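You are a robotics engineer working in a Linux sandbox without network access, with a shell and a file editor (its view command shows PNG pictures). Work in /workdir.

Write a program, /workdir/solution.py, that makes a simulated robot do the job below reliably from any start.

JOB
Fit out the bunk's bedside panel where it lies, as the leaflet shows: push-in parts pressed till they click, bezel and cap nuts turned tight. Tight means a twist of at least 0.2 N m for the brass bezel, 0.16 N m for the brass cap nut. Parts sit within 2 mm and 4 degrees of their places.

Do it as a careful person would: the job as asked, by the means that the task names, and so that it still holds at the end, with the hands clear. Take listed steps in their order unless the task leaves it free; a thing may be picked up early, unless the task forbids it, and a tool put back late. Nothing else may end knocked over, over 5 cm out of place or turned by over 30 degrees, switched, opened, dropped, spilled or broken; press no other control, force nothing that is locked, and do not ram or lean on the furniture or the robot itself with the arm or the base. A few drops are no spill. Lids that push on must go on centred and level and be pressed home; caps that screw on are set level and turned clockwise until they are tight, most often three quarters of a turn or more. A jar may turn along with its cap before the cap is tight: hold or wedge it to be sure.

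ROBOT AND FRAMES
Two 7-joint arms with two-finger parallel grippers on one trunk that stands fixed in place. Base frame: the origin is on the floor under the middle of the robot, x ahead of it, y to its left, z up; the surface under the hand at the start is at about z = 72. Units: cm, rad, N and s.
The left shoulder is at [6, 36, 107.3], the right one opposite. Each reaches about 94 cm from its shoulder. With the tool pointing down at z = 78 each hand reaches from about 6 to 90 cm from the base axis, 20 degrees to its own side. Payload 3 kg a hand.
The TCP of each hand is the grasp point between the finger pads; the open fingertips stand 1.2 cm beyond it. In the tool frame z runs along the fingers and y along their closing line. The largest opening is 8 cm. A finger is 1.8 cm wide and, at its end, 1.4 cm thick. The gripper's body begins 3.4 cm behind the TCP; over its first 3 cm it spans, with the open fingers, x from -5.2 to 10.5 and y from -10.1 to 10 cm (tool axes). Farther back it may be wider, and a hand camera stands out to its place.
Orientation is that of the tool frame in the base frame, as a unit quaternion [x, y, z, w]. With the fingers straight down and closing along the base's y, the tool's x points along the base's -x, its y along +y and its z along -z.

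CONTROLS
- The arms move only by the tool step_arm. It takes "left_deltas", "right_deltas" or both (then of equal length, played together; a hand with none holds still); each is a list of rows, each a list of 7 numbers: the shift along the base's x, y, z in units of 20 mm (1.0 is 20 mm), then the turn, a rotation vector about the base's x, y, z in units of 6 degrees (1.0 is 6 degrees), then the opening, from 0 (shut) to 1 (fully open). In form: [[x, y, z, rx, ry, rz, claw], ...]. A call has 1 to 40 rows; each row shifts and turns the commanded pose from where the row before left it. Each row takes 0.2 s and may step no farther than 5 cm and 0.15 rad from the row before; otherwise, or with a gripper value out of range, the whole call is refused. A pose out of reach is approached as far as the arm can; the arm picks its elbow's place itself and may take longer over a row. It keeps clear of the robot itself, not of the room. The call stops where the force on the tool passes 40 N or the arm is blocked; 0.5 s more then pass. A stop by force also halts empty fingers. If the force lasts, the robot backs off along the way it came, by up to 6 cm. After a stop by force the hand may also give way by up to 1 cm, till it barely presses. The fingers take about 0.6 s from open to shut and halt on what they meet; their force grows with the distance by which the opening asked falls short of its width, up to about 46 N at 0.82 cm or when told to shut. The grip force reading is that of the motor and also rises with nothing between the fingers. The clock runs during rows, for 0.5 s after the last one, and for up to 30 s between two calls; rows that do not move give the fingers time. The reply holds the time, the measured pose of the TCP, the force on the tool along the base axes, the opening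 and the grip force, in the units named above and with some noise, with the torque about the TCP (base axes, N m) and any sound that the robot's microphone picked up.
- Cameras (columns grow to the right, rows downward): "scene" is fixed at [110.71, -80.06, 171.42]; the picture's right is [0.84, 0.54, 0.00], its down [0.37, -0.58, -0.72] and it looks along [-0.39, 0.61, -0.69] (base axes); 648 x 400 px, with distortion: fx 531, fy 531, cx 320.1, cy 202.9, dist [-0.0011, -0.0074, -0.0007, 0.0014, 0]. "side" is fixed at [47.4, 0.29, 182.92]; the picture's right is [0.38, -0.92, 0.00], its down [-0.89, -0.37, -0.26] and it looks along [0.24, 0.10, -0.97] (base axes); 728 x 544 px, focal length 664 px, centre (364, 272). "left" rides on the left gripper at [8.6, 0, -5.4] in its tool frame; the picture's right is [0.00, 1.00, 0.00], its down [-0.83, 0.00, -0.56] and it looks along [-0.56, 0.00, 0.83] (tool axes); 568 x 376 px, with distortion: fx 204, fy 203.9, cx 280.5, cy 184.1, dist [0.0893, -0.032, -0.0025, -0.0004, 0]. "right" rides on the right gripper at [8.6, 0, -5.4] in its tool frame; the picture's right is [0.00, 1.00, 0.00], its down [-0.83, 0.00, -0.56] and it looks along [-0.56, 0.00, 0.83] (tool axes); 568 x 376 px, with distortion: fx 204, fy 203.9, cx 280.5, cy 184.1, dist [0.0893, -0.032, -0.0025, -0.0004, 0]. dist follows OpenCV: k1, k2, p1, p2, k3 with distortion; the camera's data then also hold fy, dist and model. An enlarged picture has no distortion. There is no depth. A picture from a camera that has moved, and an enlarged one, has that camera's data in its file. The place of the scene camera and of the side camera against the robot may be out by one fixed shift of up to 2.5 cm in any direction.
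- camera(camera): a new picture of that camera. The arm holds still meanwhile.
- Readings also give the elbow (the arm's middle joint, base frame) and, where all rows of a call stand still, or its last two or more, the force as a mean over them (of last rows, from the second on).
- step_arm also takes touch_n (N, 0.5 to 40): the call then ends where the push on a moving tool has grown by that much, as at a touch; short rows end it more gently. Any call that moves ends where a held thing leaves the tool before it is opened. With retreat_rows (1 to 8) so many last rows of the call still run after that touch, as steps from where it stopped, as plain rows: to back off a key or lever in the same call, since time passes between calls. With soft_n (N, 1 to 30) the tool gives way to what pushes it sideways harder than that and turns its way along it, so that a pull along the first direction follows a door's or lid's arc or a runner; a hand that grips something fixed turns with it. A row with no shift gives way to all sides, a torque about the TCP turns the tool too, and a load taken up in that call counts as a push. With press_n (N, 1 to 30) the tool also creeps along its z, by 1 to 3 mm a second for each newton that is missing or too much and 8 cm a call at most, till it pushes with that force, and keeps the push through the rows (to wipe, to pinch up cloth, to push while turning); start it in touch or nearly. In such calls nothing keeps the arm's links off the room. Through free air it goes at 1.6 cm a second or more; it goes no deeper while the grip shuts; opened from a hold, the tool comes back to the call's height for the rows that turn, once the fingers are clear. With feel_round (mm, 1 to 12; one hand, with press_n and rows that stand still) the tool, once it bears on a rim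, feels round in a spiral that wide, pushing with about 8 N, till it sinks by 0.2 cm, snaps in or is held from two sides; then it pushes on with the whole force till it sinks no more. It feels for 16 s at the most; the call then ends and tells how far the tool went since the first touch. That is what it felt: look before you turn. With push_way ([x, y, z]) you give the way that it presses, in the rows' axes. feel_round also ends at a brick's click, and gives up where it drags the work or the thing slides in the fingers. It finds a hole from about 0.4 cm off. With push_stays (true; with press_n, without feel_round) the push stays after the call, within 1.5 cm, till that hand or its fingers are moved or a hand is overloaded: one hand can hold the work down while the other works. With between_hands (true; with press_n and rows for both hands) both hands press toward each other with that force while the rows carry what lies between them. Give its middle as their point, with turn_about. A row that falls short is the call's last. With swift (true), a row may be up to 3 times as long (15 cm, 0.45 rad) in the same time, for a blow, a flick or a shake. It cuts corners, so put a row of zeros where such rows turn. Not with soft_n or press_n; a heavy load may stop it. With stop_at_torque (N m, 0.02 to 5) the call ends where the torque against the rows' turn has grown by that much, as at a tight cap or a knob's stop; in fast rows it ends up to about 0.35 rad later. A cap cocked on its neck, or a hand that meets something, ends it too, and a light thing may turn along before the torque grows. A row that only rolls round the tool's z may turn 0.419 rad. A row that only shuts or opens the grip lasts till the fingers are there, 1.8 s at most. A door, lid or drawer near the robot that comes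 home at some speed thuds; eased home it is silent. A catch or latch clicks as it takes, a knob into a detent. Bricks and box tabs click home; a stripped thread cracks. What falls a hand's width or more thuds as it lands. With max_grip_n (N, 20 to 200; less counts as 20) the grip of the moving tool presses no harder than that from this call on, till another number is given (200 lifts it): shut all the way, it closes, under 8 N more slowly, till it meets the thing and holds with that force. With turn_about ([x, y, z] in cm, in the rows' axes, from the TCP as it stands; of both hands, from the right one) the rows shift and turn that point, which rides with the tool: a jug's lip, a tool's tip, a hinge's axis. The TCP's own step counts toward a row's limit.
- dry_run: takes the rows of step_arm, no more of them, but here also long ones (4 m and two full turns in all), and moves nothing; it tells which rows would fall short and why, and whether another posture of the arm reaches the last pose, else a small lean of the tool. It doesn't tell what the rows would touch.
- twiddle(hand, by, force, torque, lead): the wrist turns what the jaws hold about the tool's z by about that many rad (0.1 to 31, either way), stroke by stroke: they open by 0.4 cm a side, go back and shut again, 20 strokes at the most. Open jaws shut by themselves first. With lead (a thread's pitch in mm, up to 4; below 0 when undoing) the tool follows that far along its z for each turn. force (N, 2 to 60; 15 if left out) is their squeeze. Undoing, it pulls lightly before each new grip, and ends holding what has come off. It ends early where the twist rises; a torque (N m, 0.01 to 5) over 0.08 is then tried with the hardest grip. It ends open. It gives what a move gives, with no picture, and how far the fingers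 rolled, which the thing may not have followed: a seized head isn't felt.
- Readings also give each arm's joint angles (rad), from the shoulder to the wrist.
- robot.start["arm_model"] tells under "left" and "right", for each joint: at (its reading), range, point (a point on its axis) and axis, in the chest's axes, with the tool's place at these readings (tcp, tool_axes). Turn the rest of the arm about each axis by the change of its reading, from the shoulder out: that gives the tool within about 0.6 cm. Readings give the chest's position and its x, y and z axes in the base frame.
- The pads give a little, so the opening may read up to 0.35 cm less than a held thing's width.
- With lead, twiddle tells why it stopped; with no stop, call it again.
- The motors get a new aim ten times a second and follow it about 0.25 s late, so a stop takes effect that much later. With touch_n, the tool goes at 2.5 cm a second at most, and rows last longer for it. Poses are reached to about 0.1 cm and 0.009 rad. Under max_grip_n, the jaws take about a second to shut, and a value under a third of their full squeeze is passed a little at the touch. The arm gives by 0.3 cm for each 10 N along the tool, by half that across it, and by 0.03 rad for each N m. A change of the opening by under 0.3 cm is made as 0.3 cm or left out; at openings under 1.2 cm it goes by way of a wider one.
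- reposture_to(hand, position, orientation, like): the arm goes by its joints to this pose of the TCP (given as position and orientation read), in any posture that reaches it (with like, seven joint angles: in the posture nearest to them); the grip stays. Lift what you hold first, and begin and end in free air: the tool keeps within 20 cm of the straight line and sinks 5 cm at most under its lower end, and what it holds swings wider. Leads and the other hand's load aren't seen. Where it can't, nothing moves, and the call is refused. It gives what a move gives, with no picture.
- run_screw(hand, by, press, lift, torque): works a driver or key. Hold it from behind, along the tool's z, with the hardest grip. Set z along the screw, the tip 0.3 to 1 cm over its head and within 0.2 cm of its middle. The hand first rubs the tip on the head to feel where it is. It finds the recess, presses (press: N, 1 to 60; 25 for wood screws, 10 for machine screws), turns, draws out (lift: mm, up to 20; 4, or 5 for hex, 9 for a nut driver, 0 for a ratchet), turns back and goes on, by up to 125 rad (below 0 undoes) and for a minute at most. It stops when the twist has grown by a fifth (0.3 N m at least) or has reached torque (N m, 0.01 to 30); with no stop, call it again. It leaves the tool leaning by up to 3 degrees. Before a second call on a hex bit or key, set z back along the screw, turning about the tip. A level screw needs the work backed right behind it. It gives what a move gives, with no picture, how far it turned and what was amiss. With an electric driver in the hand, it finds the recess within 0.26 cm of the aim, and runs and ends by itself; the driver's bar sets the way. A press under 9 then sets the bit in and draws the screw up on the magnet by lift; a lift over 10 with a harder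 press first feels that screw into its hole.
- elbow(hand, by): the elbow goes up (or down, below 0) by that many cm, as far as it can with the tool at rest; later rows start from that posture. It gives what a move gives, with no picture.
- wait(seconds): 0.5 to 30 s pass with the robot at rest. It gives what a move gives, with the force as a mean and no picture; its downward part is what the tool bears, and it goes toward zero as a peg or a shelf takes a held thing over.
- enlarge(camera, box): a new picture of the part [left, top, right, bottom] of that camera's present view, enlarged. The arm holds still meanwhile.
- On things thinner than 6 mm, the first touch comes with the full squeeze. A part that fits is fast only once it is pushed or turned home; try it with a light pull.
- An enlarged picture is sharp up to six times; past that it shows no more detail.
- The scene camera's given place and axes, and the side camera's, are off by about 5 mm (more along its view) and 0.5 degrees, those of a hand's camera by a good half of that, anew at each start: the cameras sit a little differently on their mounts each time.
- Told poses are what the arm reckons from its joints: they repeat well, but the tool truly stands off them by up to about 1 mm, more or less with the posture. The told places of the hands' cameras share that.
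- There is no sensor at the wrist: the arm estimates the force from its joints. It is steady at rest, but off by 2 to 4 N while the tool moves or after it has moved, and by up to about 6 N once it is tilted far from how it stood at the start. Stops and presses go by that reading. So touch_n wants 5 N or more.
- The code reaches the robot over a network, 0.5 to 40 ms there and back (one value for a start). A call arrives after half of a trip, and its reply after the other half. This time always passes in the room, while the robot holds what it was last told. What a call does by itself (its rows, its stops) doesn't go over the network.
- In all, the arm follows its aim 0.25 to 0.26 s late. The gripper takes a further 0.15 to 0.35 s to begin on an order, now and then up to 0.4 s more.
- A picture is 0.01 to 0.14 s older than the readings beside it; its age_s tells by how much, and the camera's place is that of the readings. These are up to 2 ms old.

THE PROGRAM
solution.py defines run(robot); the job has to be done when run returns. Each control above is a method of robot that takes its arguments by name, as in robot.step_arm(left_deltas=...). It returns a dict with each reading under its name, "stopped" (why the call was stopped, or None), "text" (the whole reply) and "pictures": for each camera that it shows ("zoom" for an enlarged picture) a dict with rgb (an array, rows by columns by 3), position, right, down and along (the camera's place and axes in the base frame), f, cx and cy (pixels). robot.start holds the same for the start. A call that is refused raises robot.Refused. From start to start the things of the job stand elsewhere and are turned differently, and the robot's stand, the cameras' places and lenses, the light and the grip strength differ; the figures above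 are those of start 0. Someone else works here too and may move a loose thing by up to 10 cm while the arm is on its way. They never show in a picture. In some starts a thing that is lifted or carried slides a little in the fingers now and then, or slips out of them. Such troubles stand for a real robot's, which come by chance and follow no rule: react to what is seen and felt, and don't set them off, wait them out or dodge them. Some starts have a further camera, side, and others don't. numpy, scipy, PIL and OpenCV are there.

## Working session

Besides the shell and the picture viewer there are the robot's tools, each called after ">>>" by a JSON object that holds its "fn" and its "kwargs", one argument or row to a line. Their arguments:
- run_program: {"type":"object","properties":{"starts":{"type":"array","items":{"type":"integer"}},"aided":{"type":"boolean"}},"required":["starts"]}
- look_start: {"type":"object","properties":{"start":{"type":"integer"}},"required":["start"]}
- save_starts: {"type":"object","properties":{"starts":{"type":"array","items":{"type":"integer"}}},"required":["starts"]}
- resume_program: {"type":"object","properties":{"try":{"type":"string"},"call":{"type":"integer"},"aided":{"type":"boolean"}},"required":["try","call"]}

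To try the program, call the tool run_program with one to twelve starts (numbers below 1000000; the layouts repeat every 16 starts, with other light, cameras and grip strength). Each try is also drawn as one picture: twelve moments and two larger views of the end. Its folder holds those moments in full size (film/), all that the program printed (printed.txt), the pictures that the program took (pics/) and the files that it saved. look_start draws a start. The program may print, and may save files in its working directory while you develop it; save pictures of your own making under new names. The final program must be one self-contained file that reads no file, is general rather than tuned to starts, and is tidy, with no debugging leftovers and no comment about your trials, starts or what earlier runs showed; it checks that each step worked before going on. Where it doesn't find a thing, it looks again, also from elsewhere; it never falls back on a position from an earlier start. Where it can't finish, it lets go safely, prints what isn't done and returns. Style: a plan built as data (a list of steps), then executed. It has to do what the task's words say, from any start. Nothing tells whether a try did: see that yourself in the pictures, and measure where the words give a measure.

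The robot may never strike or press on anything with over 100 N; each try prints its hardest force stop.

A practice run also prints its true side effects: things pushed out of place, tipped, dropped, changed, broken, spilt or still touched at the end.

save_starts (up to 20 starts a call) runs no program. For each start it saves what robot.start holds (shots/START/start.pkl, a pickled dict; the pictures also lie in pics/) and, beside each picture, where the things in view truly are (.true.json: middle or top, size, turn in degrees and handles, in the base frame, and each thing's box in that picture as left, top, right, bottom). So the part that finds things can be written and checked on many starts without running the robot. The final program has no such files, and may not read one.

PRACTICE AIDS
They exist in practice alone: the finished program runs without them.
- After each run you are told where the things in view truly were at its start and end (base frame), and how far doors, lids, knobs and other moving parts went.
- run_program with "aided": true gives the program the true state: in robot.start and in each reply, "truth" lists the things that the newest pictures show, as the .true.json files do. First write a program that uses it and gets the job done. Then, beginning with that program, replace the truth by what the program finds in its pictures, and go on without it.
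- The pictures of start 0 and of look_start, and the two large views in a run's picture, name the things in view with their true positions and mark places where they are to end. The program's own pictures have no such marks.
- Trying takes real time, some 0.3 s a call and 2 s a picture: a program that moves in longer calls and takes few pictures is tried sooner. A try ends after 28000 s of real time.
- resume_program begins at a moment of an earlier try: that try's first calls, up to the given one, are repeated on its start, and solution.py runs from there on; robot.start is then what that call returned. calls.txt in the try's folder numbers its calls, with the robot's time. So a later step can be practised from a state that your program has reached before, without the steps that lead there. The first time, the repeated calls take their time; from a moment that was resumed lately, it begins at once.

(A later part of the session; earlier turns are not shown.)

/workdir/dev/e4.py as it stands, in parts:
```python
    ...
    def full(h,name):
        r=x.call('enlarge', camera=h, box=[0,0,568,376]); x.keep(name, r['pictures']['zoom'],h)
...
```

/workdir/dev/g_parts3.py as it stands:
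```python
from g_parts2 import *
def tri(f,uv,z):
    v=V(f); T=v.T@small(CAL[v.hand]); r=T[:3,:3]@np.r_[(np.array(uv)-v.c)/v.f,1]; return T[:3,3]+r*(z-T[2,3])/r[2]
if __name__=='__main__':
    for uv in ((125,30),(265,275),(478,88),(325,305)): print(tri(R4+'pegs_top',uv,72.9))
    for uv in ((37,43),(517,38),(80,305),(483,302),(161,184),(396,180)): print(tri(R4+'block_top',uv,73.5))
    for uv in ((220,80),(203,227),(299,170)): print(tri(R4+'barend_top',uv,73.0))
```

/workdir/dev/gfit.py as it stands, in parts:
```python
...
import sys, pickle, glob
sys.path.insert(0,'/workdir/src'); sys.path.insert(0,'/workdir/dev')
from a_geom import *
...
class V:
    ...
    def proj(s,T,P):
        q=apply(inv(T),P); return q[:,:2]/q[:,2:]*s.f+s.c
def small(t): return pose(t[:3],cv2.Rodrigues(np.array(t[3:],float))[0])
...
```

View /tmp/m1.png

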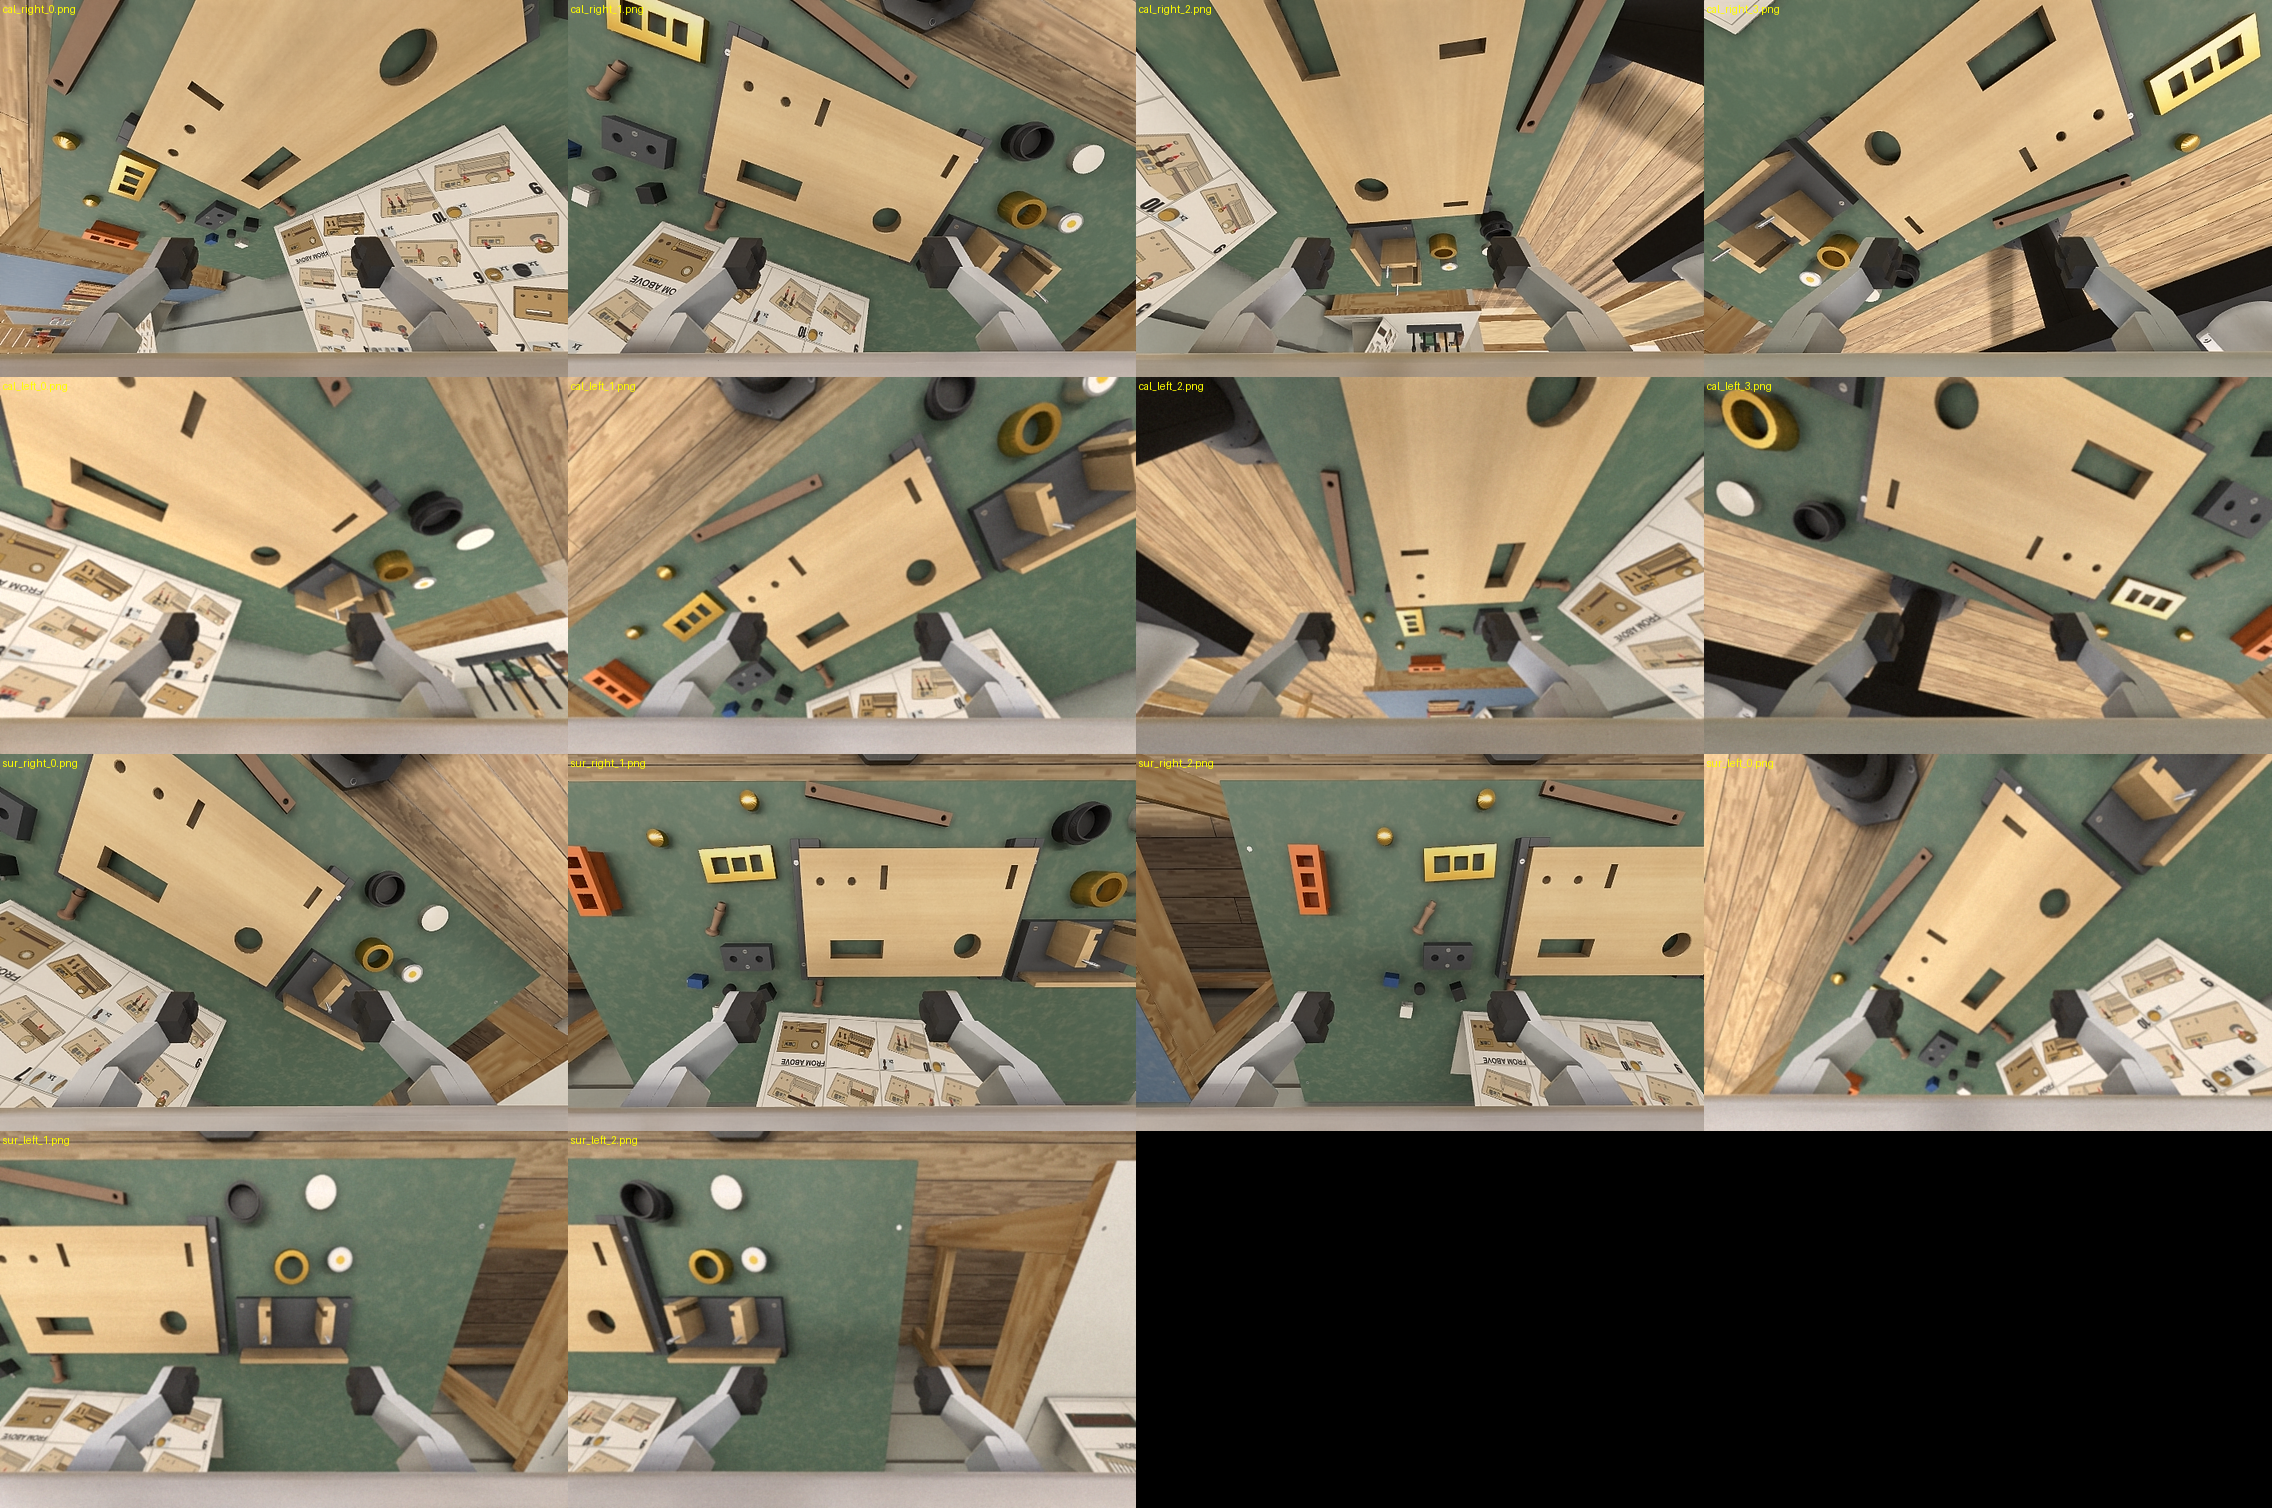

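```bash
cd /workdir; cp src/a_geom.py dev/a_geom.py; sed -i "s#sys.path.insert(0,'/workdir/src'); ##" dev/gfit.py
cat > src/a_geom.py <<'EOF'
import itertools
from dataclasses import dataclass, field
from functools import cached_property

import cv2
import numpy as np
from scipy.spatial.transform import Rotation

# ---------------------------------------------------------------- geometry

X, Y, Z = np.eye(3)


def unit(v):
    v = np.asarray(v, float)
    return v / np.maximum(np.linalg.norm(v, axis=-1, keepdims=True), 1e-12)


def norm(v):
    return np.linalg.norm(v, axis=-1)


def turn(axis, degrees):
    """The rotation matrix of a turn about an axis."""
    return cv2.Rodrigues(unit(axis) * np.radians(degrees))[0]


def rotvec(R):
    return Rotation.from_matrix(R).as_rotvec()


def pose(p=(0, 0, 0), R=np.eye(3)):
    T = np.eye(4)
    T[:3, :3], T[:3, 3] = R, p
    return T


def placed(x=0.0, y=0.0, z=0.0, yaw=0.0):
    return pose((x, y, z), turn(Z, yaw))


def inv(T):
    return pose(-T[:3, :3].T @ T[:3, 3], T[:3, :3].T)


def apply(T, points):
    """Points carried by one pose, or by each of a stack of poses."""
    points = np.asarray(points, float)
    shift = T[..., None, :3, 3] if points.ndim > 1 else T[..., :3, 3]
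    return points @ np.swapaxes(T[..., :3, :3], -1, -2) + shift


def shifted(T, d):
    return pose(T[:3, 3] + d, T[:3, :3])


def raised(T, dz):
    return shifted(T, dz * Z)


def motion(twist):
    """The pose made of a shift and a rotation vector, or a stack of them."""
    twist = np.asarray(twist, float)
    T = np.zeros(twist.shape[:-1] + (4, 4))
    T[..., :3, :3] = Rotation.from_rotvec(twist[..., 3:]).as_matrix()
    T[..., :3, 3], T[..., 3, 3] = twist[..., :3], 1
    return T


def angle_between(a, b):
    return np.degrees(np.arccos(np.clip((unit(a) * unit(b)).sum(-1), -1, 1)))


def heading(v):
    return np.degrees(np.arctan2(v[..., 1], v[..., 0]))


def wrapped(degrees):
    return (degrees + 180) % 360 - 180


def grid(*axes):
    return np.stack(np.meshgrid(*axes, indexing="ij"), -1).reshape(-1, len(axes)).astype(float)


def spread(low, high, step):
    """Evenly spaced values from low to high, at most a step apart."""
    return np.linspace(low, high, int(np.ceil((high - low) / step - 1e-9)) + 1)


def fractions(length, spacing, least=1):
    n = max(least, int(length / spacing + 0.437))
    return (np.arange(n) + 0.5) / n


def along(a, b, spacing):
    t = fractions(norm(b - a), spacing)[:, None]
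    return a + t * (b - a), np.tile(unit(b - a), (len(t), 1))


# ------------------------------------------------------------------ shapes

@dataclass
class Piece:
    """A box or a round piece along z, whose half sizes may taper from z0 to z1."""
    round: bool
    centre: tuple
    z0: float
    z1: float
    low: tuple
    high: tuple
    cut: bool = False
    creases: bool = True

    def half(self, z):
        t = np.clip((z - self.z0) / (self.z1 - self.z0), 0, 1)
        return [a + (b - a) * t for a, b in zip(self.low, self.high)]

    def distance(self, P):
        x, y, z = P[..., 0] - self.centre[0], P[..., 1] - self.centre[1], P[..., 2]
        a, b = self.low if self.low == self.high else self.half(z)
        side = np.hypot(x, y) - a if self.round else np.maximum(np.abs(x) - a, np.abs(y) - b)
        return np.maximum(side, np.maximum(self.z0 - z, z - self.z1))

    def span(self, origin, ray):
        """Where rays enter the piece and where they leave it."""
        x, y, z = (origin - [*self.centre, self.z0]).T
        dx, dy, dz = ray.T
        height = self.z1 - self.z0
        slopes = [(b - a) / height for a, b in zip(self.low, self.high)]
        walls = [(-dz, z), (dz, height - z)]
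        enter, leave = np.full(len(ray), -1e9), np.full(len(ray), 1e9)
        if self.round:
            r, dr = self.low[0] + slopes[0] * z, slopes[0] * dz
            a, b, c = dx * dx + dy * dy - dr * dr + 1e-14, x * dx + y * dy - r * dr, x * x + y * y - r * r
            root = np.sqrt(np.maximum(b * b - a * c, 0))
            first, second = (-b - root) / a, (-b + root) / a
            enter = np.where((a > 0) | (dr > 0), first, enter)
            leave = np.where((a > 0) | (dr < 0), second, leave)
        else:
            for p, d, half, slope in zip((x, y), (dx, dy), self.low, slopes):
                walls += [(side * d - slope * dz, half + slope * z - side * p) for side in (1, -1)]
        for rate, room in walls:
            t = room / (rate + 1e-14)
            enter = np.where(rate <= -1e-14, np.maximum(enter, t), enter)
            leave = np.where(rate > -1e-14, np.minimum(leave, t), leave)
        return enter, leave

    def corners(self, z):
        a, b = self.half(z)
        return np.array([[a, b, z], [-a, b, z], [-a, -b, z], [a, -b, z]]) + [*self.centre, 0]

    def edges(self, spacing):
        """Points on the piece's edges with their tangents."""
        if self.round:
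            for z, r in ((self.z0, self.low[0]), (self.z1, self.high[0])):
                t = 2 * np.pi * fractions(2 * np.pi * r, spacing, 12)
                c, s = np.cos(t), np.sin(t)
                yield np.c_[r * c, r * s, 0 * t + z] + [*self.centre, 0], np.c_[-s, c, 0 * t]
        else:
            low, high = self.corners(self.z0), self.corners(self.z1)
            for i in range(4):
                for a, b in ((low[i - 1], low[i]), (high[i - 1], high[i]), (low[i], high[i])):
                    yield along(a, b, spacing)

    def limbs(self, eye, spacing):
        """Points on the two lines along which a round piece turns away from the eye."""
        r0, r1 = self.low[0], self.high[0]
        e = eye - [*self.centre, self.z0]
        c = (r0 + (r1 - r0) / (self.z1 - self.z0) * e[2]) / max(np.hypot(*e[:2]), 1e-9)
        if abs(c) < 1:
            for t in np.arctan2(e[1], e[0]) + np.arccos(c) * np.array([1, -1]):
                u = np.array([np.cos(t), np.sin(t), 0])
                yield along(r0 * u + [*self.centre, self.z0], r1 * u + [*self.centre, self.z1], spacing)


def box(sx, sy, z0, z1, at=(0, 0), foot=0.0, **kind):
    """A box; its foot is smaller than its top by `foot` on every side."""
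    return Piece(False, at, z0, z1, (sx / 2 - foot, sy / 2 - foot), (sx / 2, sy / 2), **kind)


def disc(r, z0, z1, at=(0, 0), top=None, **kind):
    top = r if top is None else top
    return Piece(True, at, z0, z1, (r, r), (top, top), **kind)


def lathe(*profile, **kind):
    return [disc(r0, z0, z1, top=r1, **kind) for (z0, r0), (z1, r1) in zip(profile, profile[1:])]


class Shape:
    """A rigid thing made of pieces that are added or cut away in their order."""

    def __init__(self, *pieces, spacing=0.2):
        self.pieces, self.spacing = pieces, spacing
        corners = np.vstack([p.corners(z) for p in pieces if not p.cut for z in (p.z0, p.z1)])
        self.low, self.high = corners.min(0), corners.max(0)
        self.middle = (self.low + self.high) / 2
        self.radius = norm(self.high - self.low) / 2
        self.corners = grid(*zip(self.low, self.high))

    @cached_property
    def creases(self):
        """Points on the shape's sharp edges, with their tangents."""
        edges = [e for p in self.pieces if p.creases for e in p.edges(self.spacing)]
        P, D = (np.vstack(part) for part in zip(*edges))
        u = unit(np.cross(D, [0.31, 0.53, 0.79]))
        t = np.linspace(0, 2 * np.pi, 36, endpoint=False)[:, None, None]
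        filled = (self.distance(P + 0.02 * (np.cos(t) * u + np.sin(t) * np.cross(D, u))) < 0).mean(0)
        first = np.zeros(len(P), bool)
        first[np.unique(np.round(P, 3) + 0.0, axis=0, return_index=True)[1]] = True
        keep = first & (abs(filled - 0.5) > 0.06) & (abs(filled - 0.5) < 0.45)
        return P[keep], D[keep]

    @cached_property
    def hull(self):
        """Points on the edges of the solid pieces."""
        return np.vstack([P for p in self.pieces if not p.cut for P, _ in p.edges(0.5)])

    def distance(self, P):
        """A signed distance to the surface, below zero inside."""
        d = np.full(P.shape[:-1], 1e3)
        for piece in self.pieces:
            d = np.maximum(d, -piece.distance(P)) if piece.cut else np.minimum(d, piece.distance(P))
        return d

    def outline(self, eye):
        """Points of all creases and limbs for an eye in the shape's frame, hidden or not."""
        limbs = [e for p in self.pieces if p.round and not p.cut for e in p.limbs(eye, self.spacing)]
        limbs = [(p, d) for p, d in limbs if np.abs(self.distance(p)).max() < 0.01]
        return [np.vstack(part) for part in zip(self.creases, *limbs)]

    def cast(self, origin, ray):
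        """How far unit rays go until they meet the shape."""
        origin = np.broadcast_to(origin, ray.shape)
        to_middle = self.middle - origin
        near = (to_middle ** 2).sum(1) - np.maximum((to_middle * ray).sum(1), 0) ** 2 < self.radius ** 2
        spans = [piece.span(origin[near], ray[near]) for piece in self.pieces]
        t = np.array([span[piece.cut] for piece, span in zip(self.pieces, spans)]) + 1e-4
        solid = np.zeros(t.shape, bool)
        for piece, (enter, leave) in zip(self.pieces, spans):
            within = (t > enter) & (t < leave)
            solid = solid & ~within if piece.cut else solid | within
        depth = np.full(len(ray), np.inf)
        depth[near] = np.where(solid & (t > 0), t, np.inf).min(0)
        return depth


@dataclass(eq=False)
class Body:
    """A shape at a pose in the base frame; the pose is None while it is not known."""
    name: str
    shape: Shape
    colour: str
    pose: np.ndarray = None

    @property
    def middle(self):
        return apply(self.pose, self.shape.middle)

    def at(self, T):
        return Body(self.name, self.shape, self.colour, T)

    def cast(self, origin, ray):
        return self.shape.cast(apply(inv(self.pose), origin), ray @ self.pose[:3, :3])
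EOF
cat > /tmp/t.py <<'EOF'
import sys; sys.path.insert(0,'/workdir/src')
from a_geom import *
import time
S=Shape(disc(1,0,1,top=2),box(3,2,1,2,foot=.3),disc(.5,0,2,top=.2,cut=True),box(1,1,2,3,at=(1,0)))
rng=np.random.default_rng(0)
O=unit(rng.normal(size=(4000,3)))*8; D=unit(rng.normal(size=(4000,3))+[0,0,1.5]-O)
O[:500]=np.c_[rng.uniform(-2,2,(500,2)),np.full(500,8)]; D[:500]=-Z
O[500:800]=np.c_[np.full(300,8),rng.uniform(-2,3,(300,2))]; D[500:800]=-X
t=S.cast(O,D); s=np.arange(0,16,.004)
ins=S.distance(O[:,None]+s[None,:,None]*D[:,None])<0
t2=np.where(ins.any(1),s[ins.argmax(1)],np.inf)
print(np.isfinite(t).mean(), (np.isfinite(t)!=np.isfinite(t2)).sum(), np.sort(np.abs(t-t2)[np.isfinite(t+t2)])[-5:])
EOF
python /tmp/t.py 2>&1 | tail -3
```

```text
/tmp/t.py:12: RuntimeWarning: invalid value encountered in subtract
  print(np.isfinite(t).mean(), (np.isfinite(t)!=np.isfinite(t2)).sum(), np.sort(np.abs(t-t2)[np.isfinite(t+t2)])[-5:])
0.7055 3 [0.0039 0.0039 0.0039 0.0039 0.0039]
```

```bash
cd /workdir/dev; cat > g_hand.py <<'EOF'
from g_parts3 import *
# overlay of a candidate hand model on pictures of the right hand taken by the left camera, and on own finger pictures
def lines(w):
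    L=[]
    def bx(x0,x1,y0,y1,z0,z1):
        S=Shape(box(x1-x0,y1-y0,z0,z1,at=((x0+x1)/2,(y0+y1)/2)),spacing=.15); L.append(S.points)
    for s in(1,-1):
        bx(-.9,.9,*sorted((s*w/2,s*(w/2+1.4))),-.8,1.2)
        bx(-1.05,1.05,*sorted((s*(w/2+1.0),s*(w/2+2.7))),-3.6,-2.6)
    bx(-2,2,-10,10,-10.5,-3.5); bx(-5.2,-2.6,-1.5,1.5,-8.5,-3.9); bx(7.4,10.5,-1.3,1.3,-7.5,-4.2)
    L.append(Shape(disc(4.5,-20,-11),spacing=.3).points)
    return np.vstack(L)
ims=[]
for n in ('hand0','hand90','hand-90','finger_front','fing4','fing0'):
    v=V(R4+n); T=v.T@small(CAL[v.hand]); w=v.d['right_w']
    uv=v.proj(T,apply(pose(*v.d['right_pose']),lines(w)))
    im=cv2.resize(v.rgb,None,fx=1.5,fy=1.5)
    for u in uv:
        if abs(u).max()<3000: cv2.circle(im,tuple(np.round((u+.5)*1.5-.5).astype(int)),1,(255,0,0),-1)
    ims.append(im); print(n,w)
Image.fromarray(np.vstack([np.hstack(ims[i:i+2]) for i in (0,2,4)])).save('/tmp/a.png')
EOF
python g_hand.py
```

```text
hand0 4.0
hand90 4.0
hand-90 4.0
finger_front 4.0
fing4 4.0
fing0 0.0
```

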